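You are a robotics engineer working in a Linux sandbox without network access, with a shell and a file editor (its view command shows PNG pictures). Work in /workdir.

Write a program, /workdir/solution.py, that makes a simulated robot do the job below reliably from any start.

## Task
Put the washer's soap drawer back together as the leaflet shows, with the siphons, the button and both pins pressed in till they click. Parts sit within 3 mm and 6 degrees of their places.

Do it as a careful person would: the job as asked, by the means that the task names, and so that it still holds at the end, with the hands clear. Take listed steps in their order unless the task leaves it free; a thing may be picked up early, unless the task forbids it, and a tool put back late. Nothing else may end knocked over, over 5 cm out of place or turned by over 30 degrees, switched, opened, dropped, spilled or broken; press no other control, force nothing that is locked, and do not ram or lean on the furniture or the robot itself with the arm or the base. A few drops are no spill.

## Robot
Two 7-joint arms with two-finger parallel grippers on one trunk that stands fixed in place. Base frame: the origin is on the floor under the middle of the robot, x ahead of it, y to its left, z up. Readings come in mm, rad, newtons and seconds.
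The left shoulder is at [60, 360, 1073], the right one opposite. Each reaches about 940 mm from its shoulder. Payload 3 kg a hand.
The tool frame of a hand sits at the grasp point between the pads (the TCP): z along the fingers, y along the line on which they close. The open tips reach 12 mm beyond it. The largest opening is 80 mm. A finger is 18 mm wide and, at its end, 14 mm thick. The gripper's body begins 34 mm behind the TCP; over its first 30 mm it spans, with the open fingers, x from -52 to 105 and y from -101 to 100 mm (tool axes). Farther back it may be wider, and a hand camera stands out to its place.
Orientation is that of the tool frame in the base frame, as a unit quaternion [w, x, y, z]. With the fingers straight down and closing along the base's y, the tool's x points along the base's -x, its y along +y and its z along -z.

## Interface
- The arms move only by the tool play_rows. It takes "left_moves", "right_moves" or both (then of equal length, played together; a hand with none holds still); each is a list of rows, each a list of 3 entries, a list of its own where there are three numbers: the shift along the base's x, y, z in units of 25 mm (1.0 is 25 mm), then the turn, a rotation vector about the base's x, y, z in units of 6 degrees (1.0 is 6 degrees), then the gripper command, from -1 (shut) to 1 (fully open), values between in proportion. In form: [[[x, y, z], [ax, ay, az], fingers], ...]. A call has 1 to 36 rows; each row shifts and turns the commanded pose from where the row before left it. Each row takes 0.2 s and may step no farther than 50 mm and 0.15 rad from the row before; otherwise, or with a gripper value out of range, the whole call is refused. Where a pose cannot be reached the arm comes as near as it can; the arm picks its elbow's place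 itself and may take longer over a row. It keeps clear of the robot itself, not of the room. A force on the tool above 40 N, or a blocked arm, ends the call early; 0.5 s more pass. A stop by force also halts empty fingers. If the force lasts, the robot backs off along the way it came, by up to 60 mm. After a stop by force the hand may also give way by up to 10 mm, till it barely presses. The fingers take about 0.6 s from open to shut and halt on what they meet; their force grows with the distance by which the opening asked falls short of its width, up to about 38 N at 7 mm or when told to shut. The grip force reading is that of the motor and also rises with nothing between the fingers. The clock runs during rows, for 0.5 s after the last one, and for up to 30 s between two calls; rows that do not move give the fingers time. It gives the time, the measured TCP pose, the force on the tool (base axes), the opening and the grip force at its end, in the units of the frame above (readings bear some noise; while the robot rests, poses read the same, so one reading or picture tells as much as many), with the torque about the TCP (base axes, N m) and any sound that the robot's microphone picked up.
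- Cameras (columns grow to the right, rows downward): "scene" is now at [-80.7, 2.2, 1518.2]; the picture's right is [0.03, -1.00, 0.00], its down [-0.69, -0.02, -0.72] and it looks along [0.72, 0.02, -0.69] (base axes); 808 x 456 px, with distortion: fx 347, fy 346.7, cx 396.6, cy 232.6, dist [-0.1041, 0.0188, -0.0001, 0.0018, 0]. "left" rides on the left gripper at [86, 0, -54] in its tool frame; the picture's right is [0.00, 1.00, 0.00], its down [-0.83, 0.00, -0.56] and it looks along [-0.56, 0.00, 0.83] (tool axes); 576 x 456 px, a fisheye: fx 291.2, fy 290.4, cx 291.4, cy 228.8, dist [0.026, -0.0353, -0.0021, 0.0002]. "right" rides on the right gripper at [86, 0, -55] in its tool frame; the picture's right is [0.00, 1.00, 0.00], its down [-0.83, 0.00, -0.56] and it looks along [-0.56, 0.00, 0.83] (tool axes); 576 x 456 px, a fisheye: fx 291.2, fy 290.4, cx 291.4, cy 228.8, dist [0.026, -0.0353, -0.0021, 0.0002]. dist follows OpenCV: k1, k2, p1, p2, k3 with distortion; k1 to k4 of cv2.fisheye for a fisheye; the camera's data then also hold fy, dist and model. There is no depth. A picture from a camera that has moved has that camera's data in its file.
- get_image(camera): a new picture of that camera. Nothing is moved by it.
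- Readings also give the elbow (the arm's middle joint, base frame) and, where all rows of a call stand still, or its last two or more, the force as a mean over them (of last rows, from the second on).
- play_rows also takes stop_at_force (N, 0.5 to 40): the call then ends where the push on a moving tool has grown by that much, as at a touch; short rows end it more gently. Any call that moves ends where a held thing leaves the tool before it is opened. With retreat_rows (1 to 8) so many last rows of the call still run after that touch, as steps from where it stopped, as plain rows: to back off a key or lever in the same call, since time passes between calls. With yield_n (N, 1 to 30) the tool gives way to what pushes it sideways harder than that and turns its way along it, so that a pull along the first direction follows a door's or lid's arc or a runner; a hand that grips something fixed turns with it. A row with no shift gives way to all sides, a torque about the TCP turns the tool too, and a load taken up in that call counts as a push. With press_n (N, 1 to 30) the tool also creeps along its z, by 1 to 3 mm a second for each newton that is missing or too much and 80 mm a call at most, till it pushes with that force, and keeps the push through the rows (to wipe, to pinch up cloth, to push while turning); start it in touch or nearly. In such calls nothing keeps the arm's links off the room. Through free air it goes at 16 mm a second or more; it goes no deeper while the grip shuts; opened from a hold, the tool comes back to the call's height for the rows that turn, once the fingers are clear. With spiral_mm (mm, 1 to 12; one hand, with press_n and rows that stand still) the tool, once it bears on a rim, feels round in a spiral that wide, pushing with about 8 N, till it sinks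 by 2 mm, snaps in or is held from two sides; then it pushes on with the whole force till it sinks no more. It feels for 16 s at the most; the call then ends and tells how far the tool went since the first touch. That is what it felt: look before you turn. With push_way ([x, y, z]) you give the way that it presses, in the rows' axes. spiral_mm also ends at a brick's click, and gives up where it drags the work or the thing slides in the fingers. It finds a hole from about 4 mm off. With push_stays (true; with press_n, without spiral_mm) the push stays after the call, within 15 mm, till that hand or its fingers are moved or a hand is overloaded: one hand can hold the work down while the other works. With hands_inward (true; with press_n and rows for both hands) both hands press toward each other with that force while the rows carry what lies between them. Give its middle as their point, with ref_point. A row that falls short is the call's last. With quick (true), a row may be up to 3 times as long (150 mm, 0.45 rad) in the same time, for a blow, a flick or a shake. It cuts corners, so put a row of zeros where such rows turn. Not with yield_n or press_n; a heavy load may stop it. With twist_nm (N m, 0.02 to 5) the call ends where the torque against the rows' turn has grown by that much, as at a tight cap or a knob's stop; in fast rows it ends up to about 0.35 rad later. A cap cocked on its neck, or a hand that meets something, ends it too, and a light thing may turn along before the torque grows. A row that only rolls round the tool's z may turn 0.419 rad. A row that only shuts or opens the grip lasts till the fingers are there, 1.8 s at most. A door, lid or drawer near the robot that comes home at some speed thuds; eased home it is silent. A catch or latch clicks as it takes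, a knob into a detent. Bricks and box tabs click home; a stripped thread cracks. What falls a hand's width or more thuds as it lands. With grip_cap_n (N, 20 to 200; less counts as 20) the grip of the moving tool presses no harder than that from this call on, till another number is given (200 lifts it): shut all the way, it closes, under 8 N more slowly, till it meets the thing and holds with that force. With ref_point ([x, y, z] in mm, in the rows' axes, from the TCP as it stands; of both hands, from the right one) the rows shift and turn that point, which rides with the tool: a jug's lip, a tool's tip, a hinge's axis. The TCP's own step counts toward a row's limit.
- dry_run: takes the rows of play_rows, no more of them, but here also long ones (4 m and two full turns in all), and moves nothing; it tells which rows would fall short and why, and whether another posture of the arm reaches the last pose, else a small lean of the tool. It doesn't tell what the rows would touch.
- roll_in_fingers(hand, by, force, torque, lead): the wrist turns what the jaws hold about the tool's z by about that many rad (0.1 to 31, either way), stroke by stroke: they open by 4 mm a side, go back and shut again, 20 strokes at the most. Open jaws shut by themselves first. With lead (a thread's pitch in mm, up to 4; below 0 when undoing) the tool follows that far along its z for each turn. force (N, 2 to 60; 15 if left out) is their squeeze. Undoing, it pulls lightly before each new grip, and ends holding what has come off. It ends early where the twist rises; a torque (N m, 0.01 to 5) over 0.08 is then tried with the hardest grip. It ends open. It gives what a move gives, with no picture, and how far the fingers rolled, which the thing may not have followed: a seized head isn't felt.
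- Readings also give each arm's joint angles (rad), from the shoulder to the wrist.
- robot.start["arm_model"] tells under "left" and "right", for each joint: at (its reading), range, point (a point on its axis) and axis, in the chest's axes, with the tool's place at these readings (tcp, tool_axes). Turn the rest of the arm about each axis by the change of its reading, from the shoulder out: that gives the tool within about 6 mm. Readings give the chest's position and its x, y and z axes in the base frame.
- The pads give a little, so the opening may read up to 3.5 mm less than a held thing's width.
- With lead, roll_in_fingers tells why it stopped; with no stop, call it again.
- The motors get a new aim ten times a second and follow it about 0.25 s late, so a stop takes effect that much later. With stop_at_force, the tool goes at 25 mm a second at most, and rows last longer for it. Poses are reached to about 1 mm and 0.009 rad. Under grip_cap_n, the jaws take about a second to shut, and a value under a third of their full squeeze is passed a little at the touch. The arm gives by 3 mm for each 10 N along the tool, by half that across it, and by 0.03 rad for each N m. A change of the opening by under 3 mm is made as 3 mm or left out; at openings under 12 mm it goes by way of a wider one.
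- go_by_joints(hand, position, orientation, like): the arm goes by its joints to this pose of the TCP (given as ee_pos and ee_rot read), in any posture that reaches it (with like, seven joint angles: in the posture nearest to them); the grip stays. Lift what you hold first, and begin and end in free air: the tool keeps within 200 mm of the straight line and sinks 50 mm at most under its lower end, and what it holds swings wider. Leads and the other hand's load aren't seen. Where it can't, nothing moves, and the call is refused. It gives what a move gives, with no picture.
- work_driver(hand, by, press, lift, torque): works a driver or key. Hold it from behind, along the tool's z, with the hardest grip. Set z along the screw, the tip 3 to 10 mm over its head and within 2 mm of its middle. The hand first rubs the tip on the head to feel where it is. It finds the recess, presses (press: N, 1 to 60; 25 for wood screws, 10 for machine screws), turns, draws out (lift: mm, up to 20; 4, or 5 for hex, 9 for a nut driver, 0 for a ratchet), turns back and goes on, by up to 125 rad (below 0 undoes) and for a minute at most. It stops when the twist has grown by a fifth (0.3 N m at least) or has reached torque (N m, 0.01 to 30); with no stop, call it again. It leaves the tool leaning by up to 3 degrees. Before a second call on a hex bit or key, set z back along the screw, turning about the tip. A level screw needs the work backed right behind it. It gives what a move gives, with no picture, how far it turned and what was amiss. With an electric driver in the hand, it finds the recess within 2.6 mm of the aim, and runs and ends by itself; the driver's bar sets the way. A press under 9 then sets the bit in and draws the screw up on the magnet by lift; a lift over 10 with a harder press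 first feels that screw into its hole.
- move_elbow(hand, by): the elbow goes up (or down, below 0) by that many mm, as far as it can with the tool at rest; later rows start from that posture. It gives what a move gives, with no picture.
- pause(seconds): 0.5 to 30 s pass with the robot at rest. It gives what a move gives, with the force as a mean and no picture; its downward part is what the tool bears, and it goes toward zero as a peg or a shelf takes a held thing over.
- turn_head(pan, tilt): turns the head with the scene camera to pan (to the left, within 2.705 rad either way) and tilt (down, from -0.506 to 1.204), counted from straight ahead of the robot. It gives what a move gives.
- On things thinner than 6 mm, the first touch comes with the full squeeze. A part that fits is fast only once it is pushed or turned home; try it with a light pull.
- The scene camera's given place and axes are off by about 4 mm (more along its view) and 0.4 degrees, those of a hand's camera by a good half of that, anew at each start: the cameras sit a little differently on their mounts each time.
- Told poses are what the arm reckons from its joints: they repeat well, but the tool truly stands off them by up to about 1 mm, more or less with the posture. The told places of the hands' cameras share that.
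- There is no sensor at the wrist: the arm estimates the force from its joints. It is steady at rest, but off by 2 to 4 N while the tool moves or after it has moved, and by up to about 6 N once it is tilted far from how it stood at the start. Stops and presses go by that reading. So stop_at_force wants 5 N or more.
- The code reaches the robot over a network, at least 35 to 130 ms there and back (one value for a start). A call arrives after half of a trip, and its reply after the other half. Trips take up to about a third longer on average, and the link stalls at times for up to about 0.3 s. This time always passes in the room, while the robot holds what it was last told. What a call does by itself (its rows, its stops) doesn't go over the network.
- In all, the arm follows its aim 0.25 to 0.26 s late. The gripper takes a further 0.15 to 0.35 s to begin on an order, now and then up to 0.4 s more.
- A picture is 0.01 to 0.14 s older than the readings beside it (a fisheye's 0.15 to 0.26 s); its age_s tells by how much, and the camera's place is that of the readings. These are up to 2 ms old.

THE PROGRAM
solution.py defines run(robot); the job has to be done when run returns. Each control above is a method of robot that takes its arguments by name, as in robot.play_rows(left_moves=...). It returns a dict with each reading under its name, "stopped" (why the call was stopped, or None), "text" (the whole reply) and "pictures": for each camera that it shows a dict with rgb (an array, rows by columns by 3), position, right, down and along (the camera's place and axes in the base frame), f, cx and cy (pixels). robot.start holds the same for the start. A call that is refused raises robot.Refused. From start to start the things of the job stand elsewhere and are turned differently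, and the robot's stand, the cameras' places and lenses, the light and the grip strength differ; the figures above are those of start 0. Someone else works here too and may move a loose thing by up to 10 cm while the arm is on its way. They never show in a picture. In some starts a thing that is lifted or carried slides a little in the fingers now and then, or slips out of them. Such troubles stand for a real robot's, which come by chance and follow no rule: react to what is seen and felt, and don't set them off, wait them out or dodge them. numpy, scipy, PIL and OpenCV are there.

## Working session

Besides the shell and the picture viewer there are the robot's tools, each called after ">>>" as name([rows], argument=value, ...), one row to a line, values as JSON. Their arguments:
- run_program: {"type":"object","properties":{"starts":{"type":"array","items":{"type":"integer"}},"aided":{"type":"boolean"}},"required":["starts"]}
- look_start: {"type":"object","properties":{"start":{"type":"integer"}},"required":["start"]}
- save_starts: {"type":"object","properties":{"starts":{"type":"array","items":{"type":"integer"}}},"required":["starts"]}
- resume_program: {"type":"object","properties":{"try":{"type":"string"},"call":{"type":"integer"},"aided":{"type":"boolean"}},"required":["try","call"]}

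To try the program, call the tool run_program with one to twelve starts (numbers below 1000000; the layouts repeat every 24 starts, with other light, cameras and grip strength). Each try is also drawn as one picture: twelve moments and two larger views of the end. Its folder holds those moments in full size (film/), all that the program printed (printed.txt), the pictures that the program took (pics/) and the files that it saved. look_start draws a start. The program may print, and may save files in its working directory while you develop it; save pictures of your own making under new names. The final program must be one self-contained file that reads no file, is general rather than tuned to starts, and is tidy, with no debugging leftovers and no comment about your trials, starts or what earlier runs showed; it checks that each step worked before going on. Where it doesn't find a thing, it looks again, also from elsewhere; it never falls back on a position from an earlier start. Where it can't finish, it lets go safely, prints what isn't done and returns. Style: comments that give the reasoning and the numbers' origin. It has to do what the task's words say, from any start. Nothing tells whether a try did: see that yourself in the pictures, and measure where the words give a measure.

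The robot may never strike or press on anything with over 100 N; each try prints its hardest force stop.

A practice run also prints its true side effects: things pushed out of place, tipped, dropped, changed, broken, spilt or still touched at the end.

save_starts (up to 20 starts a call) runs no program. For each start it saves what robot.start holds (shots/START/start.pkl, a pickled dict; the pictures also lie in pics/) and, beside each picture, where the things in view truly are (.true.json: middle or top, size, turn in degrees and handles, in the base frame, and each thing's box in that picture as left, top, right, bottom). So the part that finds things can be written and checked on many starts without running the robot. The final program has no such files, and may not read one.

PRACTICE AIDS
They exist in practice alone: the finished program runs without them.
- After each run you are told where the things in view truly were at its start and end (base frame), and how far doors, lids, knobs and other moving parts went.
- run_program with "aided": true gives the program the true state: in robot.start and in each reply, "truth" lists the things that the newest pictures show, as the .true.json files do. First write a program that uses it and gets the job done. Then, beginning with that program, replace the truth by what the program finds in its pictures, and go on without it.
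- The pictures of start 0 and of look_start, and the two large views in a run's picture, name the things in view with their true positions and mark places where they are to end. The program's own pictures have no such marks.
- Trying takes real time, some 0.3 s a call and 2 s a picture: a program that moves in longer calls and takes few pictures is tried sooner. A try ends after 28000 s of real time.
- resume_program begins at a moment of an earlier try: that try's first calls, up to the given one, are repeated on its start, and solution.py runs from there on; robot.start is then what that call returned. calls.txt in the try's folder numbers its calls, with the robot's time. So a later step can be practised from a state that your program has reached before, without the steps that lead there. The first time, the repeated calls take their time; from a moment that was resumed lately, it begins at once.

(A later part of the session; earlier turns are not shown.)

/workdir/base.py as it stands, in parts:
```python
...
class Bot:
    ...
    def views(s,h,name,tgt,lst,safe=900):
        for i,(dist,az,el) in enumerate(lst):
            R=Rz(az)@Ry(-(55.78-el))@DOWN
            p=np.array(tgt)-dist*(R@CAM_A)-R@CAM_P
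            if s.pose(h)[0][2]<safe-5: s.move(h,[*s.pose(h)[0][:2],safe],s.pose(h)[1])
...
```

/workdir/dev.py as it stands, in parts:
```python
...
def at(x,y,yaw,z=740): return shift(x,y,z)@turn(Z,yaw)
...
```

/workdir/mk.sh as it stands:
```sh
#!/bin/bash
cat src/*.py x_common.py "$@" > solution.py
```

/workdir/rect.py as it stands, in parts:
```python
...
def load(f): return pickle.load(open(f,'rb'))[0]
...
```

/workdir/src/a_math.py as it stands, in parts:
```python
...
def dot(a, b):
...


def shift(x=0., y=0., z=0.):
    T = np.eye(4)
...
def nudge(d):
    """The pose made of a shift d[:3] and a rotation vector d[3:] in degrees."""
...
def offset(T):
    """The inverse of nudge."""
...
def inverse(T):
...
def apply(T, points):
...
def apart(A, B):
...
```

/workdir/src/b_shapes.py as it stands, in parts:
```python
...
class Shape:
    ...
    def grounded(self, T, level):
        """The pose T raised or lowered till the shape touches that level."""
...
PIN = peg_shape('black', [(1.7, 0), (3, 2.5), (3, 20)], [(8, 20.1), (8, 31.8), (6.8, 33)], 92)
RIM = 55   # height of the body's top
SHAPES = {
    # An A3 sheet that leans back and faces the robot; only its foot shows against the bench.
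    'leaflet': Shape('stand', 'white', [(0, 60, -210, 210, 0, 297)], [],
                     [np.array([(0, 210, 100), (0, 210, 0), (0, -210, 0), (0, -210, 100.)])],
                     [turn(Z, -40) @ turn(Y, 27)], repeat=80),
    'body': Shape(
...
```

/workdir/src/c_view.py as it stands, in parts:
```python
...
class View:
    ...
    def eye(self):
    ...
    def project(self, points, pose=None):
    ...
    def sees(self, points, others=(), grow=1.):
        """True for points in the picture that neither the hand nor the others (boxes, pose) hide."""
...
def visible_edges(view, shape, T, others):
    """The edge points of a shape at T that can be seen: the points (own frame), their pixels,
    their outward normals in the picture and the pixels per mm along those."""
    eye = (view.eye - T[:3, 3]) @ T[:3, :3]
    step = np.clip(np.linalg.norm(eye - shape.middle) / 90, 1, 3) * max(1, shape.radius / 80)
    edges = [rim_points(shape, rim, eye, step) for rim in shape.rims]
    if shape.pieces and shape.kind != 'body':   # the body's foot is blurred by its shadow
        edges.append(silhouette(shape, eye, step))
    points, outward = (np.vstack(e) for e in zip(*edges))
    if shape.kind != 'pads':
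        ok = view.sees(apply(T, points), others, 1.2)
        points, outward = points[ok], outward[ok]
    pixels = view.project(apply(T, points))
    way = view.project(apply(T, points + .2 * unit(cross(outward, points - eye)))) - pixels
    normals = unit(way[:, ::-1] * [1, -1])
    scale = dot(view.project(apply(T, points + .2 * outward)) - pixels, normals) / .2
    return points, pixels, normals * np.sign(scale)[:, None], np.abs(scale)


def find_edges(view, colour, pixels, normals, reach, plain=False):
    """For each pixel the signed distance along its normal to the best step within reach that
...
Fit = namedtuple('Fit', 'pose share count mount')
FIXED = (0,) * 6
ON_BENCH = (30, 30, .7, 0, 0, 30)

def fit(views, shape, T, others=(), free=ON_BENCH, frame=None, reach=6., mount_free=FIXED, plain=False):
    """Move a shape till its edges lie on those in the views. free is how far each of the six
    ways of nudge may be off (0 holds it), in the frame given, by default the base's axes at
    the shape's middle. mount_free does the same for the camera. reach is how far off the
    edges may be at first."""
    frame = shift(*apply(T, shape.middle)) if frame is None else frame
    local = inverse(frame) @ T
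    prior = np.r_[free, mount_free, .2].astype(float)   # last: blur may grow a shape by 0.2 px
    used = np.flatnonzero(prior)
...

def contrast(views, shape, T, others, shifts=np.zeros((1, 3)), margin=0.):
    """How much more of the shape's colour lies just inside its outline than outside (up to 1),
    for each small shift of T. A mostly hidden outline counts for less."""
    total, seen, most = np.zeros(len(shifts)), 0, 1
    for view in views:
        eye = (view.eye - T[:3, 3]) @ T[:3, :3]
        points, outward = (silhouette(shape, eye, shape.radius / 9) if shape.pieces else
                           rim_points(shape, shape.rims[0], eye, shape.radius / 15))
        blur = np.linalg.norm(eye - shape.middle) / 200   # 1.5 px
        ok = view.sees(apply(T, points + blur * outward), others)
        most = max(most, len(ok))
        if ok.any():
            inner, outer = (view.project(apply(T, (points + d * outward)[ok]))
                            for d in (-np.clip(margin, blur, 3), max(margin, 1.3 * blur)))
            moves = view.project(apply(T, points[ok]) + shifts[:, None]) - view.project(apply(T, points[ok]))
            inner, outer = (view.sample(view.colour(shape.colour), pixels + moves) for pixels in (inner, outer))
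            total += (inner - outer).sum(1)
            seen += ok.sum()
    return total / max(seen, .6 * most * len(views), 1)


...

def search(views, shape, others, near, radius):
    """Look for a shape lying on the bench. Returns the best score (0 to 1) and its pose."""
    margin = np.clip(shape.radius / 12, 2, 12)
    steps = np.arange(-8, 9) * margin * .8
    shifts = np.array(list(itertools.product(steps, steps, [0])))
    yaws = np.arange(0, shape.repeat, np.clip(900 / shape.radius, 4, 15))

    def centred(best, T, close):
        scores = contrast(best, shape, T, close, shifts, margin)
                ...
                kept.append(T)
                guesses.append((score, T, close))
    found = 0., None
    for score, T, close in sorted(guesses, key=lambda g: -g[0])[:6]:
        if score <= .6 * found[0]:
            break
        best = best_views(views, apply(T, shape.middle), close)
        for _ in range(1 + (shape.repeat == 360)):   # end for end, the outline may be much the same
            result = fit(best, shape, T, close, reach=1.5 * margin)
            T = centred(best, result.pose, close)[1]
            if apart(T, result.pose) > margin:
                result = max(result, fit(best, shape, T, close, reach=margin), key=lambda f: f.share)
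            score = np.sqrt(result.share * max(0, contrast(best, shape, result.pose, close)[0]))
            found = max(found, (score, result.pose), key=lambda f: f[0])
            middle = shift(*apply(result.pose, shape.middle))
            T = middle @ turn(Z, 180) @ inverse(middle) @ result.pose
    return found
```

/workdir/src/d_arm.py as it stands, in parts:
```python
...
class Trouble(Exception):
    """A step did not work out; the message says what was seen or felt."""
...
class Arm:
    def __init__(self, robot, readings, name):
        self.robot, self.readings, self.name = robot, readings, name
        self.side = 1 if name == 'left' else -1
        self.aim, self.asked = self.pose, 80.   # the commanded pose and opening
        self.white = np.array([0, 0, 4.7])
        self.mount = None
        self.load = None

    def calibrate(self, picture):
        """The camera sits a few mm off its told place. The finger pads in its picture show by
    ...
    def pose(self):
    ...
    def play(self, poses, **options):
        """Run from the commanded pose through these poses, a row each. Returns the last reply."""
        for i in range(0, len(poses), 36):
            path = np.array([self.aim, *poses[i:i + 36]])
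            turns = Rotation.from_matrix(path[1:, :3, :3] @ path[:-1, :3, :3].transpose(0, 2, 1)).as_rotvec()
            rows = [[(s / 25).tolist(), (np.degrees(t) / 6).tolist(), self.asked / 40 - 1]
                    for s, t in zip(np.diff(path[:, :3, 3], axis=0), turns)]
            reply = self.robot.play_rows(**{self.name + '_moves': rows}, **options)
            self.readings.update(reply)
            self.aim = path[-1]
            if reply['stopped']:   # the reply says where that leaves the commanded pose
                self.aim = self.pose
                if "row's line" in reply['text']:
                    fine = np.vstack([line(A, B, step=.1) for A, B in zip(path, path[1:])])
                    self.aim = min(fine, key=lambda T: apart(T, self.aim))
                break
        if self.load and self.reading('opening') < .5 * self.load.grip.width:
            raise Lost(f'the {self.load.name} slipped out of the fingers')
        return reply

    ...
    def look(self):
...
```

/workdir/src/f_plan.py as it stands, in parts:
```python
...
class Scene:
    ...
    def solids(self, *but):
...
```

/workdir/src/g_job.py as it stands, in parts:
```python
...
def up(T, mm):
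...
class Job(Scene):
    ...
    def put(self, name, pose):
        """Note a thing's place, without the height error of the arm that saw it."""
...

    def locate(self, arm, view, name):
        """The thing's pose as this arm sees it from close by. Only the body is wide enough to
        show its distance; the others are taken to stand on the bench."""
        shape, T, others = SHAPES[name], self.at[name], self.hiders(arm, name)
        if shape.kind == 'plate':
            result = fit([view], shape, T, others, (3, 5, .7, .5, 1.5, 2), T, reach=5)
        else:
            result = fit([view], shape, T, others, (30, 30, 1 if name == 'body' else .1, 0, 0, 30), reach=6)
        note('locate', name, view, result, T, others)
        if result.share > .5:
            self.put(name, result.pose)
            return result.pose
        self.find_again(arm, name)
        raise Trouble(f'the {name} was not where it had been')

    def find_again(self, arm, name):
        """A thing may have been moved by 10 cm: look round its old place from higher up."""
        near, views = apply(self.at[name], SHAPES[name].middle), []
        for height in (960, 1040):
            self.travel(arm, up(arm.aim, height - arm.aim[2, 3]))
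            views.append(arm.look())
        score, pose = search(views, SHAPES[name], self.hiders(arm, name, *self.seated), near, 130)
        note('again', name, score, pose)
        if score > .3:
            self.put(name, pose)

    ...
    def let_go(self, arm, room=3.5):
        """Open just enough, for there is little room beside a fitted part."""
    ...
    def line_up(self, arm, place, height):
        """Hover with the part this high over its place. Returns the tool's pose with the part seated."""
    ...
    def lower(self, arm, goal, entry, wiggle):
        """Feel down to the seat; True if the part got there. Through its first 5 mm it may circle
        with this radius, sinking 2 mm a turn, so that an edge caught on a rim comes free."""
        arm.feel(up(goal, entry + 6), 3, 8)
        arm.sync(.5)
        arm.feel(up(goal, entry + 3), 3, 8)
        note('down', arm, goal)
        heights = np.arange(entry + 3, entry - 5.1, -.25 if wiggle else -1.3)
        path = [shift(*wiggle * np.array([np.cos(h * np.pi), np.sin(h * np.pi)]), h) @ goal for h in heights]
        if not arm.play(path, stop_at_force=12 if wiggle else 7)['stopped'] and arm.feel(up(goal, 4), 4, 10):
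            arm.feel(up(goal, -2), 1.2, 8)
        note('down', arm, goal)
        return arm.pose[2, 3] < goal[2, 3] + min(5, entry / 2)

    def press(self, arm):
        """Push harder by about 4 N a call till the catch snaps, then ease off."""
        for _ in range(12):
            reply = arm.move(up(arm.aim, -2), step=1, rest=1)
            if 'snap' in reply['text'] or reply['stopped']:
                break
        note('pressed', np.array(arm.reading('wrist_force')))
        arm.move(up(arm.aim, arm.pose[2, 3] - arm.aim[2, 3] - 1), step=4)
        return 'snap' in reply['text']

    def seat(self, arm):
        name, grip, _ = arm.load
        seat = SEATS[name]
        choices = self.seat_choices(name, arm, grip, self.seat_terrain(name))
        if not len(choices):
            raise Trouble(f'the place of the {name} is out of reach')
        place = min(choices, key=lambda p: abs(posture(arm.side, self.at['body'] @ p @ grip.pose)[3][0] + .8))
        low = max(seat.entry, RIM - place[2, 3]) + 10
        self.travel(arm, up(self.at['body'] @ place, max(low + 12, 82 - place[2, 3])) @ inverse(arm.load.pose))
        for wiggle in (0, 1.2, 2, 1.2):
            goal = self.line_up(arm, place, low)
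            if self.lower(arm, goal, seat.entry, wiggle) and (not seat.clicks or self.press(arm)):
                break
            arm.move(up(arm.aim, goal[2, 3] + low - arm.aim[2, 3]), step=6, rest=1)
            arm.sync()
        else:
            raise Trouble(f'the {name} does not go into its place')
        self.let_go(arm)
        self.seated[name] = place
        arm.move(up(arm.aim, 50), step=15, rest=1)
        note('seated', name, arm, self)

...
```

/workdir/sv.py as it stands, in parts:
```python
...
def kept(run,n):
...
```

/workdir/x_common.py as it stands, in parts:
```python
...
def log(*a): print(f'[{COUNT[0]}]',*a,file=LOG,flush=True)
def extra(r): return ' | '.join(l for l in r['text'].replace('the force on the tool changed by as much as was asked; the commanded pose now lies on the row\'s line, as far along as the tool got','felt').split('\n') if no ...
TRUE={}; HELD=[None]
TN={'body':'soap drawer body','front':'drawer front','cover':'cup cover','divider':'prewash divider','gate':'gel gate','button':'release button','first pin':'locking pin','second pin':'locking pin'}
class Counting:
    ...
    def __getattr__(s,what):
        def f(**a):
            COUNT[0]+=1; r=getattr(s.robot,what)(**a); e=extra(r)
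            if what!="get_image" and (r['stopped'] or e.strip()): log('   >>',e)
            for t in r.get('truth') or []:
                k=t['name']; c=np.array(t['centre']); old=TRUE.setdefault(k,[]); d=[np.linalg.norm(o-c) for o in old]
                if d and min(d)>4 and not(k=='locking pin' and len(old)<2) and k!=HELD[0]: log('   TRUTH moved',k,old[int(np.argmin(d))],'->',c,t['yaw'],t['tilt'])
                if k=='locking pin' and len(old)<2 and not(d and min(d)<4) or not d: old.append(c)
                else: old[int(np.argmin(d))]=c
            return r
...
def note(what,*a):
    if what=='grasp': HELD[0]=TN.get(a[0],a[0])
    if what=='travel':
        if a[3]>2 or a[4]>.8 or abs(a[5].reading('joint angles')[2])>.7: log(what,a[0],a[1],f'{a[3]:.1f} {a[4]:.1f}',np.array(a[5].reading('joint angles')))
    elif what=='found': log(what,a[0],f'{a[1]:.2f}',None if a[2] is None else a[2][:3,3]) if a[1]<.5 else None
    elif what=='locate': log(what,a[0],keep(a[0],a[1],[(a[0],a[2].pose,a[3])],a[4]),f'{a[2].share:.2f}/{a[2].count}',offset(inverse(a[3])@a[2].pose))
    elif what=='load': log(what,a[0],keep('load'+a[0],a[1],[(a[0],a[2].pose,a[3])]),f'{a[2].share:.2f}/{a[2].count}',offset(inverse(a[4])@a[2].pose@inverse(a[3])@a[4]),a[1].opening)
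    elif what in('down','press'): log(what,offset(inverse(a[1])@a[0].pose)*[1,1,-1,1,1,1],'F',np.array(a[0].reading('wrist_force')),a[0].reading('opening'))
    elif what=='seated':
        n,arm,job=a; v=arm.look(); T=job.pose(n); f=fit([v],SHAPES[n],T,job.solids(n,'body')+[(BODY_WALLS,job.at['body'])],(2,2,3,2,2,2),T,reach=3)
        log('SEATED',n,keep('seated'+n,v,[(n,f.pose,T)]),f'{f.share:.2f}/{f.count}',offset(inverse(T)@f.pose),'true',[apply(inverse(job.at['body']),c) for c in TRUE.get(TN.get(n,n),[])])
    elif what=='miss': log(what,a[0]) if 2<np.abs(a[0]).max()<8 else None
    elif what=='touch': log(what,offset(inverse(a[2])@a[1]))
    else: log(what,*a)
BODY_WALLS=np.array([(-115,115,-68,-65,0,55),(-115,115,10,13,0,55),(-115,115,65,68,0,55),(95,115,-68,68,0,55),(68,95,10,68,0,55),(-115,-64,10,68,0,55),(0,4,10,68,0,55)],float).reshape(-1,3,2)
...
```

```bash
cd /workdir; for s in 8 20 3 10; do echo "== $s"; grep -E "SEATED|meet|forces|pressed|snap|TROUBLE|unwind" runs/020_start$s/log.txt | grep -v "first pin" | sed 's/ true \[array(/ /; s/)\]//' | cut -c1-120 | head -40 | grep -vE "meet|forces|unwind"; done
```

```text
== 8
[39] SEATED divider v006 0.80/95 [-0.3  0.   0.1 -0.  -0.8  0.2] [ 35.7, -27.1,  37. ]
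[58] SEATED gate v012 0.87/128 [-0.  -1.5 -1.1 -0.6 -0.1 -0.4] [-24.8, -26.5,  37. ]
[77] SEATED strainer v019 0.18/94 [-0.4  0.2 -1.3 -0.3 -0.4  0. ] [-90.5, -27.5,  36. ]
[96] SEATED bleach cup v025 0.00/0 [-0.  0.  0.  0.  0.  0.] [35.5, 38.4, 26. ]
[115] SEATED softener cup v032 0.00/0 [ 0. -0.  0.  0.  0. -0.] [-31.9,  37.3,  26. ]
[147]    >> heard: snap
[147] pressed [ 1.  -0.4 12.9]
[151] SEATED bleach siphon v041 0.31/39 [-0.3 -0.3 -0.8  0.3 -0.3 -0. ] [35. , 40.1, 41. ]
[181]    >> heard: snap
[181] pressed [-5.3  2.  19.2]
[185] SEATED softener siphon v048 0.13/45 [ 1.   0.3  2.3 -0.3  0.7  0. ] [-32.9,  39.7,  41. ]
[204] SEATED cover v054 0.83/355 [-0.1  0.1 -0.2  0.3  0.1 -0. ] [ 1.5, 39.4, 64. ]
[234]    >> heard: snap
[234] pressed [-4.8 -4.9 22.6]
[238] SEATED button v061 0.97/31 [ 0.8 -0.7 -0.4  0.   0.1  0. ] [-99.6,  39.1,  54. ]
[262] SEATED front v071 0.97/252 [ 0.2  0.4 -0.4  0.2  0.1 -0.1] [121.7,   0.6,  35. ]
[293] TROUBLE the body was not where it had been
[299] TROUBLE the body was not where it had been
== 20
[39] SEATED divider v006 0.53/122 [ 0.5  2.  -1.4  0.5 -0.2  0.3] [ 36.4, -28.4,  37. ]
[58] SEATED gate v012 0.89/102 [ 0.1  0.1 -0.3 -0.1  0.1  0.3] [-25.1, -27.3,  37. ]
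[77] SEATED strainer v018 0.19/94 [-0.1  0.4 -0.3 -0.1 -0.1 -0.3] [-90.9, -27.8,  36. ]
[96] SEATED bleach cup v024 0.59/51 [ 0.8  0.2 -0.   0.  -0.2  0.7] [36.6, 39.5, 26. ]
[128] SEATED softener cup v034 0.23/13 [-0.   0.2  0.6 -0.1  0.  -0. ] [-31.1,  41.2,  26. ]
[173]    >> heard: snap
[173] pressed [-4.   2.7 23.7]
[177] SEATED bleach siphon v044 0.30/40 [ 0.2 -0.1  0.5  0.1  0.2 -0. ] [36.2, 38.8, 41. ]
[221]    >> heard: snap
[221] pressed [-2.4  0.9 17.6]
[225] SEATED softener siphon v054 0.20/40 [-0.1 -0.2 -0.2  0.1 -0.1  0. ] [-31.7,  39.5,  41. ]
[244] SEATED cover v060 0.85/423 [-0.4 -0.1  0.9 -0.1  0.3  0.1] [ 1.9, 39.7, 64. ]
[280]    >> heard: snap
[280] pressed [-7.7  5.4 24.3]
[284] SEATED button v067 0.97/36 [ 0.3  0.8  0.1 -0.4 -0.4  0.2] [-97.9,  38.2,  54. ]
[303] SEATED front v073 0.76/275 [-0.5 -1.1  0.2 -0.4 -0.2 -0. ] [121. ,  -0.9,  35. ]
[330]    >> heard: snap
[338] pressed [-0.9 -0.2  3.3]
[345] TROUBLE the body was not where it had been
[351] TROUBLE the body was not where it had been
== 3
[52] SEATED divider v009 0.87/84 [-0.8  0.5 -1.4  0.1  0.2 -0.2] [ 35.8, -28.1,  37. ]
[71] SEATED gate v015 0.99/96 [ 0.  -0.2 -1.   0.3  0.   0.3] [-24.9, -27.2,  37. ]
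[90] SEATED strainer v021 0.16/91 [-0.4 -0.1  0.2  0.  -0.4  0.1] [-91.3, -27.8,  36. ]
[109] SEATED bleach cup v027 0.00/0 [ 0.  0.  0.  0.  0. -0.] [35.6, 38.4, 26. ]
[128] SEATED softener cup v034 0.00/0 [ 0.  0.  0.  0.  0. -0.] [-31.9,  36.1,  26. ]
[156]    >> heard: snap
[156] pressed [-4.9 -0.2 16.6]
[160] SEATED bleach siphon v041 0.17/40 [ 1.  -0.   2.3  0.   0.8 -0. ] [35.6, 39.8, 41. ]
[206]    >> heard: snap
[206] pressed [-5.2  2.  25.2]
[210] SEATED softener siphon v051 0.17/42 [ 0.9  0.2  1.9 -0.1  0.6  0. ] [-31.8,  38.5,  41. ]
[229] SEATED cover v057 0.91/363 [-0.4  0.4  0.6 -0.2 -0.1 -0.1] [ 1.5, 39.7, 64. ]
[238] TROUBLE the button was not where it had been
[264]    >> heard: snap
[264] pressed [-3.8  1.  11.6]
[268] SEATED button v065 0.94/32 [ 0.4  0.2 -0.6 -0.3  0.2  0.2] [-99.3,  38.2,  54. ]
[295] SEATED front v075 0.99/255 [-0.2 -0.2 -0.5  0.1  0.2  0. ] [121.4,   0.9,  35. ]
[330] TROUBLE the body was not where it had been
[336] TROUBLE the body was not where it had been
== 10
[52] SEATED divider v009 0.62/93 [-0.2  0.  -0.9  0.1 -0.2 -0.2] [ 34.4, -27.6,  37. ]
[71] SEATED gate v015 0.89/98 [-0.8 -0.5 -0.3  0.   0.6 -0.1] [-26. , -27.2,  37. ]
[90] SEATED strainer v021 0.73/89 [ 0.8 -0.7 -2.2 -0.3  0.9 -0.1] [-92.9, -27. ,  36. ]
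[109] SEATED bleach cup v028 0.68/44 [-0.1 -0.5 -1.1  0.2  0.6 -0.4] [36.1, 37.1, 26. ]
[128] SEATED softener cup v034 0.72/40 [-0.3  0.2 -0.6  1.   0.2 -2.9] [-32. ,  37.9,  26. ]
[156]    >> heard: snap
[156] pressed [-6.2  0.7 17.9]
[160] SEATED bleach siphon v041 0.23/43 [ 0.2 -0.6  0.4  0.4  0.1 -0. ] [36.6, 39.5, 41. ]
[193]    >> heard: snap
[193] pressed [-3.5  4.1 21.2]
[197] SEATED softener siphon v048 0.27/41 [-0.2 -0.4 -0.4  0.4 -0.1 -0.1] [-31.8,  38.5,  41. ]
[216] SEATED cover v054 0.90/374 [ 0.1 -0.   0.7 -0.2 -0.1  0.4] [ 1.1, 38.7, 64. ]
[267]    >> heard: snap
[267] pressed [-5.2  1.5 19.5]
[271] SEATED button v066 1.00/34 [ 1.3 -0.   0.3 -0.3  0.2  0.2] [-97.6,  39.5,  54. ]
[293] SEATED front v072 0.95/259 [-0.1  1.  -0.2  0.4 -0.2 -0.1] [121.4,  -0.6,  35. ]
[323] TROUBLE the body was not where it had been
[329] TROUBLE the body was not where it had been
```

```bash
cd /workdir; cp -r src tmp/src_020; python - <<'E'
import re
p='src/c_view.py'; s=open(p).read()
old=s[s.index("def fit(views"):s.index("def contrast(")]
new='''def fit(views, shape, T, others=(), free=ON_BENCH, frame=None, reach=6., mount_free=FIXED, plain=False, riders=()):
    """Move a shape till its edges lie on those in the views. free is how far each of the six
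    ways of nudge may be off (0 holds it), in the frame given, by default the base's axes at
    the shape's middle. mount_free does the same for the camera. reach is how far off the
    edges may be at first. riders (shape, pose in the shape's frame) move along and lend their
    edges; these count less toward the end, since a rider has a mm of play."""
    frame = shift(*apply(T, shape.middle)) if frame is None else frame
    local, members = inverse(frame) @ T, [(shape, np.eye(4)), *riders]
    prior = np.r_[free, mount_free, .2].astype(float)   # last: blur may grow a shape by 0.2 px
    used = np.flatnonzero(prior)
    x, share, count = np.zeros(13), 0., 0
    place = lambda v: frame @ nudge(v[:6]) @ local
    for mm in [reach * .6 ** k for k in range(8) if reach * .6 ** k > 1.] + [1., .7, .5]:
        terms = []
        here, moved = place(x), {k: x + .05 * np.eye(13)[k] for k in used[:-1]}
        moved = {k: (place(v), nudge(v[6:12])) for k, v in moved.items()}
        for view, (i, (member, on)) in itertools.product(views, enumerate(members)):
            hiders = [*others, *((s.boxes, here @ p) for s, p in members[:i] + members[i + 1:])]
            view.pose, rest = view.pose @ nudge(x[6:12]), view.pose
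            points, pixels, normals, scale = visible_edges(view, member, here @ on, hiders)
            view.pose = rest
            if len(points) < 4:
                continue
            px = np.clip(max(mm, 1.5 * bool(i)) * np.median(scale), 1.5, 25)
            miss, clear = find_edges(view, member.colour, pixels, normals, 1.3 * px, plain)
            J = np.ones((len(points), 13))
            for k, (there, mount) in moved.items():
                J[:, k] = dot(view.project(apply(there @ on, points), rest @ mount) - pixels, normals) / .05
            terms.append((J[:, used], miss - x[12], clear, np.full(len(miss), .4 * px)))
        if not terms:
            return Fit(T, 0., 0, np.eye(4))
        J, miss, clear, spread = (np.concatenate(a) for a in zip(*terms))
        move = np.zeros(len(used))
        for _ in range(4):   # Cauchy weights; neighbouring points err alike, hence the 0.3
            w = .3 * clear / (1 + ((miss - J @ move) / spread) ** 2) / spread ** 2
            move = np.linalg.solve(J.T @ (J * w[:, None]) + np.diag(prior[used] ** -2),
                                   J.T @ (w * miss) - x[used] / prior[used] ** 2)
        x[used] += move
        share, count = np.mean((clear > .2) & (np.abs(miss - J @ move) < 2 * spread)), len(miss)
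    return Fit(place(x), share, count, nudge(x[6:12]))


'''
s=s.replace(old,new)
old='''    points, outward = (np.vstack(e) for e in zip(*edges))
    if shape.kind != 'pads':
        ok = view.sees(apply(T, points), others, 1.2)
'''
new='''    points, outward = (np.vstack(e) for e in zip(*edges))
    if shape.kind != 'pads':
        ok = view.sees(apply(T, points), others, 1.2)
        if shape.kind == 'body':   # where an outer wall shows, its foot would be taken for its top
            ok &= ~((np.abs(points) > BODY - .01) & (eye * np.sign(points) > BODY))[:, :2].any(1)
'''
assert old in s; s=s.replace(old,new)
open(p,'w').write(s)
p='src/b_shapes.py'; s=open(p).read()
s=s.replace("RIM = 55   # height of the body's top\n","RIM = 55                        # height of the body's top\nBODY = np.array([115, 68, RIM])  # its corner\n")
open(p,'w').write(s)
E
cat > t23.py <<'E'
from sv import *
import re
# refit kept body views with riders
def views_of(run):
    cps=sorted((pickle.load(open(f,'rb')) for f in glob.glob(f'runs/{run}*/cp_*.pkl')),key=lambda c:(c[0],len(c[2])))
    for l in open(glob.glob(f'runs/{run}*/log.txt')[0]):
        m=re.match(r'\[(\d+)\] locate body v(\d+) (\S+)',l)
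        if m:
            cp=[c for c in cps if c[0]<=int(m.group(1))][-1]; v,items,others=kept(run,m.group(2))
            oth=[o for o in others if not any(np.allclose(o[1],items[0][2]@p,atol=1e-3) for p in cp[2].values())]
            yield m.group(2),m.group(3),v,items[0],oth,cp
if __name__=='__main__':
  for run in sys.argv[1:]:
    T=None
    for n,old,v,(_,F,T0),oth,cp in views_of(run):
        if T is None or apart(T,T0)>25: T=T0
        riders=[(SHAPES[k],p) for k,p in cp[2].items()]; t=time.time()
        f=fit([v],SHAPES['body'],T,oth,(30,30,0,0,0,30),reach=6,riders=riders)
        g=fit([v],SHAPES['body'],f.pose,oth,(30,30,1,0,0,30),reach=1.5,riders=riders)
        print(run,n,len(riders),old,f'{f.share:.2f} {g.share:.2f}/{g.count}',offset(inverse(T)@g.pose)[[0,1,2,5]],'vs old',offset(inverse(F)@g.pose)[[0,1,2,5]],f'{time.time()-t:.1f}s')
        if g.share>.5: T=SHAPES['body'].grounded(g.pose,740)
E
python t23.py 020_start8 020_start10 | cut -c10-
```

```text
8 002 0 0.95/258 0.81 0.95/224 [-0.71  0.01 -1.24 -0.08] vs old [-0.01  0.03 -0.02 -0.02] 0.1s
8 004 0 0.98/263 0.89 0.97/228 [ 0.   -0.53 -1.    0.16] vs old [ 0.01  0.01  0.   -0.01] 0.1s
8 008 1 0.98/293 0.76 0.97/318 [ 0.18  0.24 -1.53 -0.01] vs old [-0.01  0.   -0.   -0.  ] 0.1s
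8 010 1 0.98/306 0.84 0.98/334 [ 0.15  0.38 -0.92 -0.01] vs old [ 0. -0.  0.  0.] 0.1s
8 014 2 0.97/275 0.89 0.97/294 [ 0.4   0.67 -1.   -0.19] vs old [0.02 0.01 0.   0.01] 0.1s
8 016 2 0.98/287 0.75 0.97/309 [-0.06 -0.18 -1.35  0.1 ] vs old [0.03 0.01 0.   0.02] 0.1s
8 021 3 0.92/372 0.87 0.90/472 [ 0.85  0.6  -0.59  0.33] vs old [ 0.01  0.02 -0.01 -0.01] 0.2s
8 023 3 0.90/375 0.74 0.88/473 [ 0.64 -0.15 -0.73 -0.06] vs old [-0.01  0.02 -0.01 -0.01] 0.2s
8 027 4 0.92/379 0.62 0.88/469 [ 0.    0.17 -1.42  0.11] vs old [-0.06 -0.01 -0.01 -0.01] 0.2s
8 030 4 0.98/358 0.73 0.94/468 [-0.01  0.13 -1.02 -0.05] vs old [-0.02 -0.    0.   -0.01] 0.2s
8 035 5 0.99/333 0.98 0.97/310 [-0.41 -1.81 -0.62  0.16] vs old [-0.01  0.    0.02 -0.  ] 0.2s
8 037 5 0.98/346 0.98 0.98/318 [ 0.07 -0.09 -0.56 -0.11] vs old [-0.01 -0.02  0.01  0.02] 0.2s
8 039 5 0.99/345 0.94 0.98/320 [-0.04 -0.04 -0.93  0.07] vs old [-0.03  0.01  0.03 -0.03] 0.2s
8 044 6 0.95/473 0.84 0.85/585 [-0.93  1.55 -0.85  0.43] vs old [-0.02 -0.   -0.01 -0.  ] 0.2s
8 046 6 1.00/447 0.81 0.88/580 [-0.27 -0.42 -0.75 -0.07] vs old [-0.01  0.   -0.01 -0.  ] 0.2s
8 050 7 0.98/422 0.48 0.89/560 [-0.03  0.76 -1.76  0.11] vs old [-0.05 -0.    0.01 -0.01] 0.3s
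8 052 7 0.96/462 0.50 0.87/630 [-0.03 -0.4  -1.59  0.01] vs old [-0.06  0.    0.02 -0.01] 0.3s
8 057 8 0.99/137 0.73 0.83/478 [-0.2  -0.37 -0.94 -0.21] vs old [-0.12  0.21  0.23  0.09] 0.3s
8 059 8 1.00/117 0.64 0.84/518 [-0.53 -0.18 -1.49  0.4 ] vs old [-0.04  0.14  0.12  0.08] 0.3s
8 063 9 0.82/130 0.82 0.83/405 [-0.66  0.87 -0.83 -0.19] vs old [-0.03  0.25  0.35  0.03] 0.3s
8 065 9 0.74/163 0.80 0.84/405 [ 0.19 -0.74 -0.94 -0.03] vs old [-0.1  -5.61 -4.76 -0.05] 0.3s
8 067 9 0.51/253 0.83 0.83/406 [ 0.19  0.52 -1.04 -0.1 ] vs old [-9.47 -7.01 -5.93 -0.18] 0.3s
8 069 9 0.51/245 0.83 0.84/401 [-0.27 -0.02 -1.35  0.05] vs old [-14.47  -7.6   -6.52  -0.19] 0.3s
8 074 10 0.96/109 0.54 0.55/484 [ 1.65  0.49 -0.76 -0.02] vs old [1.66 0.23 0.29 0.07] 0.3s
8 076 10 1.00/77 0.66 0.64/463 [-2.49 -0.98  0.22 -0.05] vs old [ 0.39  0.26  0.11 -0.09] 0.3s
8 078 10 0.18/102 0.09 0.09/503 [ 2.62  2.16 -0.26  2.59] vs old [ 9.17  7.12 -0.33 -0.04] 0.3s
8 079 10 0.10/139 0.15 0.16/496 [-7.59 -8.49 -0.9   2.36] vs old [-33.63  -2.22  -0.83   0.58] 0.3s
8 080 10 1.00/88 0.59 0.67/555 [ 0.65 -0.18 -0.86 -0.3 ] vs old [ 0.36  0.27  0.16 -0.32] 0.3s
8 082 10 1.00/106 0.56 0.70/565 [-0.72 -0.28 -1.82  0.14] vs old [ 0.22  0.22  0.1  -0.27] 0.3s
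8 084 10 0.82/119 0.59 0.69/572 [ 0.61 -0.8  -0.93 -0.04] vs old [ 0.27  0.26  0.14 -0.32] 0.3s
8 086 10 1.00/110 0.58 0.69/568 [-1.09 -0.21 -0.96 -0.12] vs old [ 0.17  0.33  0.2  -0.32] 0.3s
8 088 10 1.00/108 0.58 0.70/567 [-0.43 -0.33 -1.46  0.03] vs old [ 0.17  0.41  0.2  -0.36] 0.3s
10 001 0 0.89/276 0.80 0.86/211 [ 0.6  -0.23 -0.68  0.16] vs old [0.03 0.15 0.09 0.02] 0.1s
10 003 0 0.92/318 0.91 0.90/255 [ 0.96 -1.19 -0.07  0.01] vs old [ 0.    0.16  0.08 -0.  ] 0.1s
10 005 0 0.95/289 0.87 0.95/289 [-0.72 -0.41 -0.82  0.01] vs old [0. 0. 0. 0.] 0.1s
10 007 0 0.95/295 0.86 0.95/295 [ 0.56  0.27 -0.55  0.13] vs old [ 0. -0.  0. -0.] 0.1s
10 011 1 0.95/235 0.95 0.95/235 [-0.33  0.19 -0.61 -0.12] vs old [-0. -0.  0. -0.] 0.1s
10 013 1 0.96/255 0.88 0.96/255 [ 0.45  0.06 -0.57  0.1 ] vs old [-0.  0.  0. -0.] 0.1s
10 017 2 0.99/157 0.99 0.97/159 [-0.32 -0.3   0.24 -0.14] vs old [-0.39 -0.13  0.26 -0.01] 0.1s
10 019 2 0.99/163 0.98 0.95/178 [0.5  0.33 0.36 0.14] vs old [-0.3  -0.03  0.15  0.03] 0.1s
10 023 3 1.00/398 0.96 0.98/498 [-0.11  0.04 -0.65  0.09] vs old [-0.02 -0.    0.03 -0.  ] 0.2s
10 026 3 1.00/403 0.94 0.99/523 [ 0.36  0.07 -0.62 -0.05] vs old [ 0.01 -0.    0.02 -0.  ] 0.2s
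10 030 4 0.99/382 0.90 0.94/476 [-0.32 -0.69 -0.66 -0.24] vs old [0.02 0.   0.01 0.  ] 0.2s
10 032 4 1.00/358 0.82 0.94/464 [-0.26 -0.57 -0.73 -0.04] vs old [-0.01 -0.    0.02 -0.  ] 0.2s
10 037 5 1.00/472 0.99 0.99/574 [ 0.39 -0.66 -0.65  0.1 ] vs old [ 0.03 -0.    0.01  0.  ] 0.2s
10 039 5 1.00/474 0.97 0.99/588 [-0.43 -0.34 -0.55  0.09] vs old [ 0.01 -0.    0.01  0.  ] 0.2s
10 044 6 0.98/475 0.90 0.89/587 [ 0.52  0.94 -0.13 -0.06] vs old [0.03 0.   0.   0.01] 0.2s
10 046 6 0.99/468 0.87 0.91/607 [-0.56 -0.51 -0.73 -0.03] vs old [0.03 0.   0.01 0.  ] 0.2s
10 050 7 0.97/396 0.89 0.94/540 [ 0.62  0.17 -0.71 -0.04] vs old [ 0.02 -0.    0.03 -0.  ] 0.3s
10 052 7 0.95/340 0.76 0.92/508 [-0.25  0.05 -0.82  0.15] vs old [ 0.06  0.01  0.01 -0.  ] 0.3s
10 060 8 0.95/145 0.82 0.82/307 [ 0.15  0.09 -0.02  0.23] vs old [-0.01  0.42  0.2   0.4 ] 0.2s
10 062 8 0.98/93 0.81 0.84/210 [-0.4   0.08 -0.46 -0.06] vs old [-0.61  0.64  0.3   0.37] 0.2s
10 064 8 0.98/93 0.78 0.81/204 [-0.43  0.15 -0.5  -0.02] vs old [-0.73  0.51  0.23  0.25] 0.2s
10 068 9 0.96/141 0.85 0.85/359 [ 2.39 -1.44  0.54  0.19] vs old [ 0.63 -0.23  0.84  0.01] 0.3s
10 070 9 0.95/121 0.85 0.85/372 [ 0.1   0.68  0.49 -0.36] vs old [ 0.72 -0.3   0.81  0.05] 0.3s
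10 075 10 0.95/120 0.83 0.85/536 [ 1.32  0.06 -0.38 -0.31] vs old [-0.06  0.38  0.31 -0.1 ] 0.3s
10 077 10 0.92/112 0.83 0.84/570 [-0.26  0.61 -0.42 -0.26] vs old [-0.62  0.57  0.42 -0.14] 0.3s
10 079 10 0.06/186 0.25 0.31/586 [0.8  3.24 2.28 1.28] vs old [  3.8   22.71   2.13 -10.58] 0.3s
10 080 10 0.04/133 0.04 0.04/536 [ 6.35  6.09 -0.08 -1.52] vs old [ 5.99  5.83 -0.06 -0.33] 0.3s
```

```bash
cd /workdir; sed -n '/checkpoint first/,$p' runs/020_start10/log.txt | grep -vE "moved (strainer|gel|prewash|soft|bleach|cup|release)" | cut -c1-150 | head -32
```

```text
[293] == checkpoint first pin
[294] travel right 804 1.4 0.5 [-0.6  0.7  0.7  2.1 -0.7  0.6 -0.9]
[295] locate first pin v073 1.00/57 [-0.   1.   0.7  1.  -0.   0. ]
[299] grasp first pin 5.1 6.0
[301] travel right 773 1.6 0.2 [-0.6  1.1  1.   2.2 -0.6  0.1 -0.9]
[302] load first pin v074 0.83/6 [ 1.8 -0.   0.6  0.   0.1  0. ] 5.1
[304] meet [ 0.8  0.8 -0.7 -0.3 -0.  -0. ]
[305] grasp first pin 14.3 16.0
[305] forces [-0.1 -2.3 -0.9] [-0.1  0.3 -0.7]
[308] travel right 863 1.2 0.3 [-2.6  0.9  2.2  2.6 -0.7  1.3  0.1]
[310] locate body v075 0.95/120 [ 2.1 -0.6 -0.7  0.   0.  -0.2]
[310] load first pin v076 0.88/40 [-0.   0.   1.3  0.  -0.   0. ] 14.3
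[312] locate body v077 0.92/112 [ 0.3  0.4 -0.8  0.   0.  -0.2]
[312] load first pin v078 0.90/40 [-0.   0.   1.3  0.   0.  -0. ] 14.3
[314] down [ 0.1  0.1 22.8 -0.   0.2 -0. ] F [-0.5  1.5  2.7] 14.3
[317] down [-0.1  0.9  7.1 -0.2 -0.  -0. ] F [-4.4  3.  16.6] 14.3
[318]    TRUTH moved soap drawer body [679. 134. 772.] -> [680. 131. 784.] -85.0 6
[318]    TRUTH moved drawer front [691.  17. 775.] -> [692.  15. 799.] -84.0 5
[319] locate body v079 0.06/186 [  1.1 -19.2   0.2   0.    0.   11.7]
[320]    TRUTH moved soap drawer body [680. 131. 784.] -> [697.  89. 847.] -94.0 42
[320]    TRUTH moved drawer front [691.  15. 799.] -> [691.   4. 928.] -94.0 41
[322]    >> heard: thud
[322]    TRUTH moved soap drawer body [697.  89. 847.] -> [707.  43. 772.] -97.0 0
[322]    TRUTH moved drawer front [691.   4. 928.] -> [691. -73. 775.] -98.0 0
[323] again body 0.21568959851709105 [[ -0.1   1.    0.  714. ]
 [ -1.   -0.1   0.  100.7]
 [  0.    0.    1.  739.4]
 [  0.    0.    0.    1. ]]
[323] TROUBLE the body was not where it had been
[325] locate body v080 0.04/133 [-0.4  1.  -0.   0.   0.  -1.3]
[329] again body 0.44897671328207717 [[ -0.1   1.    0.  703.2]
 [ -1.   -0.1   0.   20.5]
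```

```bash
cd /workdir; python sv.py 020_start8 1.1 3 19r 25r 41r 020_start3:21r 020_start3:34r 020_start20:54r
```

```text
(no output)
```

View /workdir/tmp/a.png

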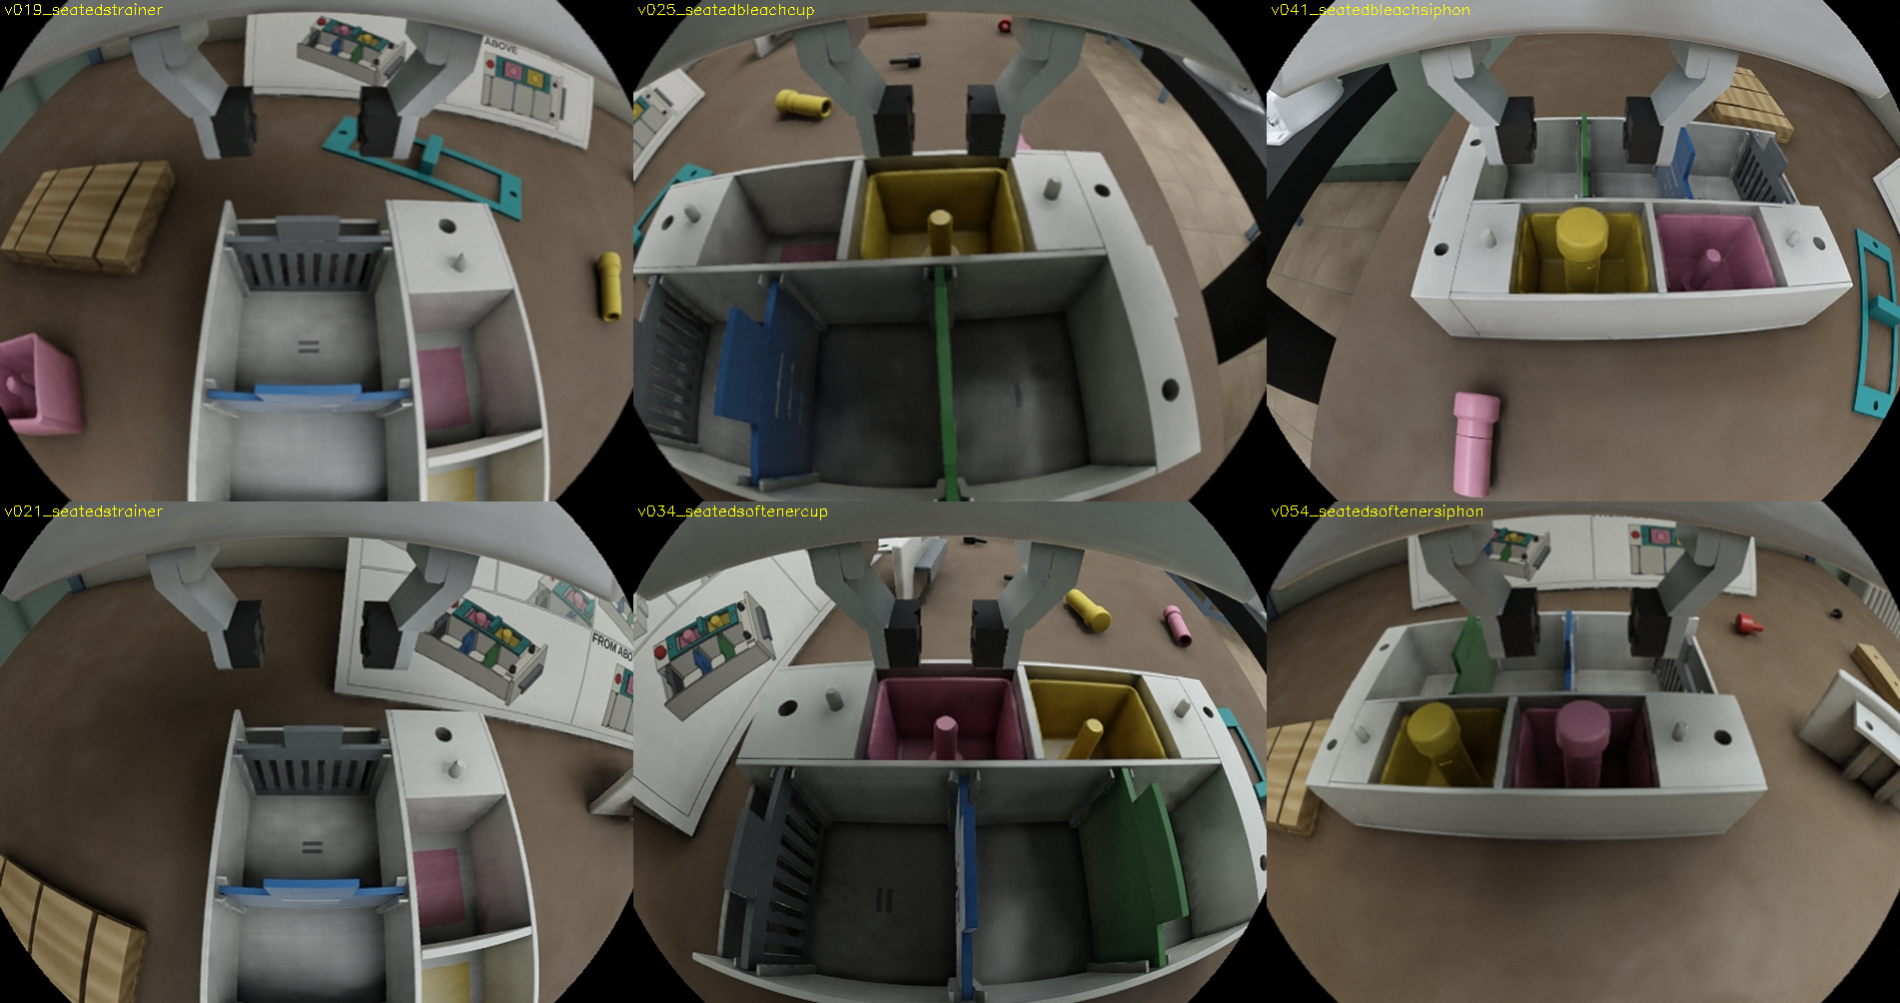

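```bash
cd /workdir; python - <<'E'
p='src/g_job.py'; s=open(p).read()
old=s[s.index("    def locate(self"):s.index("    def find_again(")]
new='''    def riders(self, name):
        return [(SHAPES[n], pose) for n, pose in self.seated.items() if name == 'body']

    def locate(self, arm, view, name):
        """The thing's pose as this arm sees it from close by. Only the body is wide enough to
        show its distance; the others are taken to stand on the bench."""
        shape, T, riders = SHAPES[name], self.at[name], self.riders(name)
        others = self.hiders(arm, name, *(self.seated if riders else ()))
        if shape.kind == 'plate':
            result = fit([view], shape, T, others, (3, 5, .7, .5, 1.5, 2), T, reach=5)
        else:
            result = fit([view], shape, T, others, (30, 30, .1, 0, 0, 30), reach=6, riders=riders)
        if name == 'body':
            result = fit([view], shape, result.pose, others, (30, 30, 1, 0, 0, 30), reach=1.5, riders=riders)
        note('locate', name, view, result, T, others)
        if result.share > .55:
            self.put(name, result.pose)
            return result.pose
        self.find_again(arm, name)
        raise Trouble(f'the {name} was not where it had been')

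'''
s=s.replace(old,new)
s=s.replace("score, pose = search(views, SHAPES[name], self.hiders(arm, name, *self.seated), near, 130)","score, pose = search(views, SHAPES[name], self.hiders(arm, name, *self.seated), near, 130, self.riders(name))")
s=s.replace('''        """Feel down to the seat; True if the part got there. Through''','''        """Feel down toward the seat; returns the mm that are left. Through''')
s=s.replace("        return arm.pose[2, 3] < goal[2, 3] + min(5, entry / 2)\n","        return arm.pose[2, 3] - goal[2, 3]\n")
old=s[s.index("    def press(self"):s.index("    def seat(self")]
new='''    def press(self, arm, goal):
        """Push harder by about 4 N a call till the catch snaps, then ease off."""
        while not arm.snapped and arm.aim[2, 3] > goal[2, 3] - 25:
            stopped = arm.move(up(arm.aim, -2), step=1, rest=1)['stopped']
            note('press', arm, goal)
            if stopped:
                break
        arm.move(up(arm.aim, max(0, arm.pose[2, 3] - arm.aim[2, 3] - 1)), step=4)

'''
s=s.replace(old,new)
old=s[s.index("        for wiggle in (0, 1.2"):s.index("            arm.move(up(arm.aim, goal[2, 3] + low")]
new='''        arm.snapped = False
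        for wiggle in (0, 1.2, 2, 1.2):
            goal = self.line_up(arm, place, low)
            if self.lower(arm, goal, seat.entry, wiggle) < (.6 * seat.entry if seat.clicks else min(5, seat.entry / 2)):
                break
'''
s=s.replace(old,new)
s=s.replace('''        self.let_go(arm)
        self.seated[name] = place
''','''        if seat.clicks:   # once in, the part grips and would lift the body if it were drawn back
            self.press(arm, goal)
            note('snapped', arm.snapped)
        self.let_go(arm)
        self.seated[name] = place
''')
open(p,'w').write(s)
p='src/d_arm.py'; s=open(p).read()
s=s.replace("        self.load = None\n","        self.load = None\n        self.snapped = False   # a catch was heard since this was last cleared\n",1)
s=s.replace("            self.aim = path[-1]\n","            self.aim = path[-1]\n            self.snapped |= 'snap' in reply['text']\n")
open(p,'w').write(s)
p='src/c_view.py'; s=open(p).read()
s=s.replace("def search(views, shape, others, near, radius):","def search(views, shape, others, near, radius, riders=()):")
s=s.replace("result = fit(best, shape, T, close, reach=1.5 * margin)","result = fit(best, shape, T, close, reach=1.5 * margin, riders=riders)")
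s=s.replace("fit(best, shape, T, close, reach=margin), key","fit(best, shape, T, close, reach=margin, riders=riders), key")
open(p,'w').write(s)
p='x_common.py'; s=open(p).read()
s=s.replace("""f=fit([v],SHAPES[n],T,job.solids(n,'body')+[(BODY_WALLS,job.at['body'])],(2,2,3,2,2,2),T,reach=3)""","""f=fit([v],SHAPES[n],T,job.solids(n,'body')+[(BODY_WALLS+[1.2,-1.2],job.at['body'])],(2,2,3,2,2,2),T,reach=3,plain=True)""")
s=s.replace("log('   TRUTH moved'","k not in RID and log('   TRUTH moved'")
s=s.replace("TRUE={}; HELD=[None]","TRUE={}; HELD=[None]; RID=set()")
s=s.replace("        n,arm,job=a; v=arm.look();","        n,arm,job=a; RID.add(TN.get(n,n)) if 'pin' not in n else 0; v=arm.look();")
open(p,'w').write(s)
E
cat all13.sh t13.py | head -40; ./mk.sh x7.py
```

```text
export OMP_NUM_THREADS=1 OPENBLAS_NUM_THREADS=1; (python t13.py 0 1 2 3 4 5 6 7 8 9 10 11 > tmp/o1 2>&1 & python t13.py 12 13 14 15 16 17 18 19 20 21 22 23 > tmp/o2 2>&1; wait); cat tmp/o1 tmp/o2
from dev import *
for s in map(int,sys.argv[1:]):
    t0=time.time(); A=arms_of(s); V=A['left'].survey+A['right'].survey; TT=true_things(s); known={}; out=[]
    for n,sh in SHAPES.items():
        if sh.kind=='plate': continue
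        t=time.time(); sc,T=search(V,sh,list(known.values()),(750,40),640)
        if T is None: out.append(f'{n} NONE'); continue
        known[n]=(sh.boxes,T); m=apply(T,sh.middle if n!='leaflet' else (85,0,43))
        c=[TT[k]['centre'] for k in (('pin 1','pin 2') if 'pin' in n and n!='pin holder' else (n,)) if k in TT]
        e=min([np.linalg.norm((m-k)[:2]) for k in c]) if c else -1
        dy=((heading(T[:3,0])-TT[n]['yaw']-90*(n=='leaflet'))+sh.repeat/2)%sh.repeat-sh.repeat/2 if n in TT and sh.kind!='peg' else 0
        out.append(f"{n[:3]}{n[-3:] if ' ' in n else ''}{sc*100:.0f}"+(f" E{e:.0f}/{dy:.0f}" if e>(15 if n=="leaflet" else 4.5) or e<0 or abs(dy)>3 else ''))
    print(s,f"{time.time()-t0:.0f}s"," ".join(o for o in out if " " in o or int(o[-2:])<55 and o[-3:]!="100"),flush=True); pickle.dump(known,open(f'tmp/known{s}.pkl','wb'))
```

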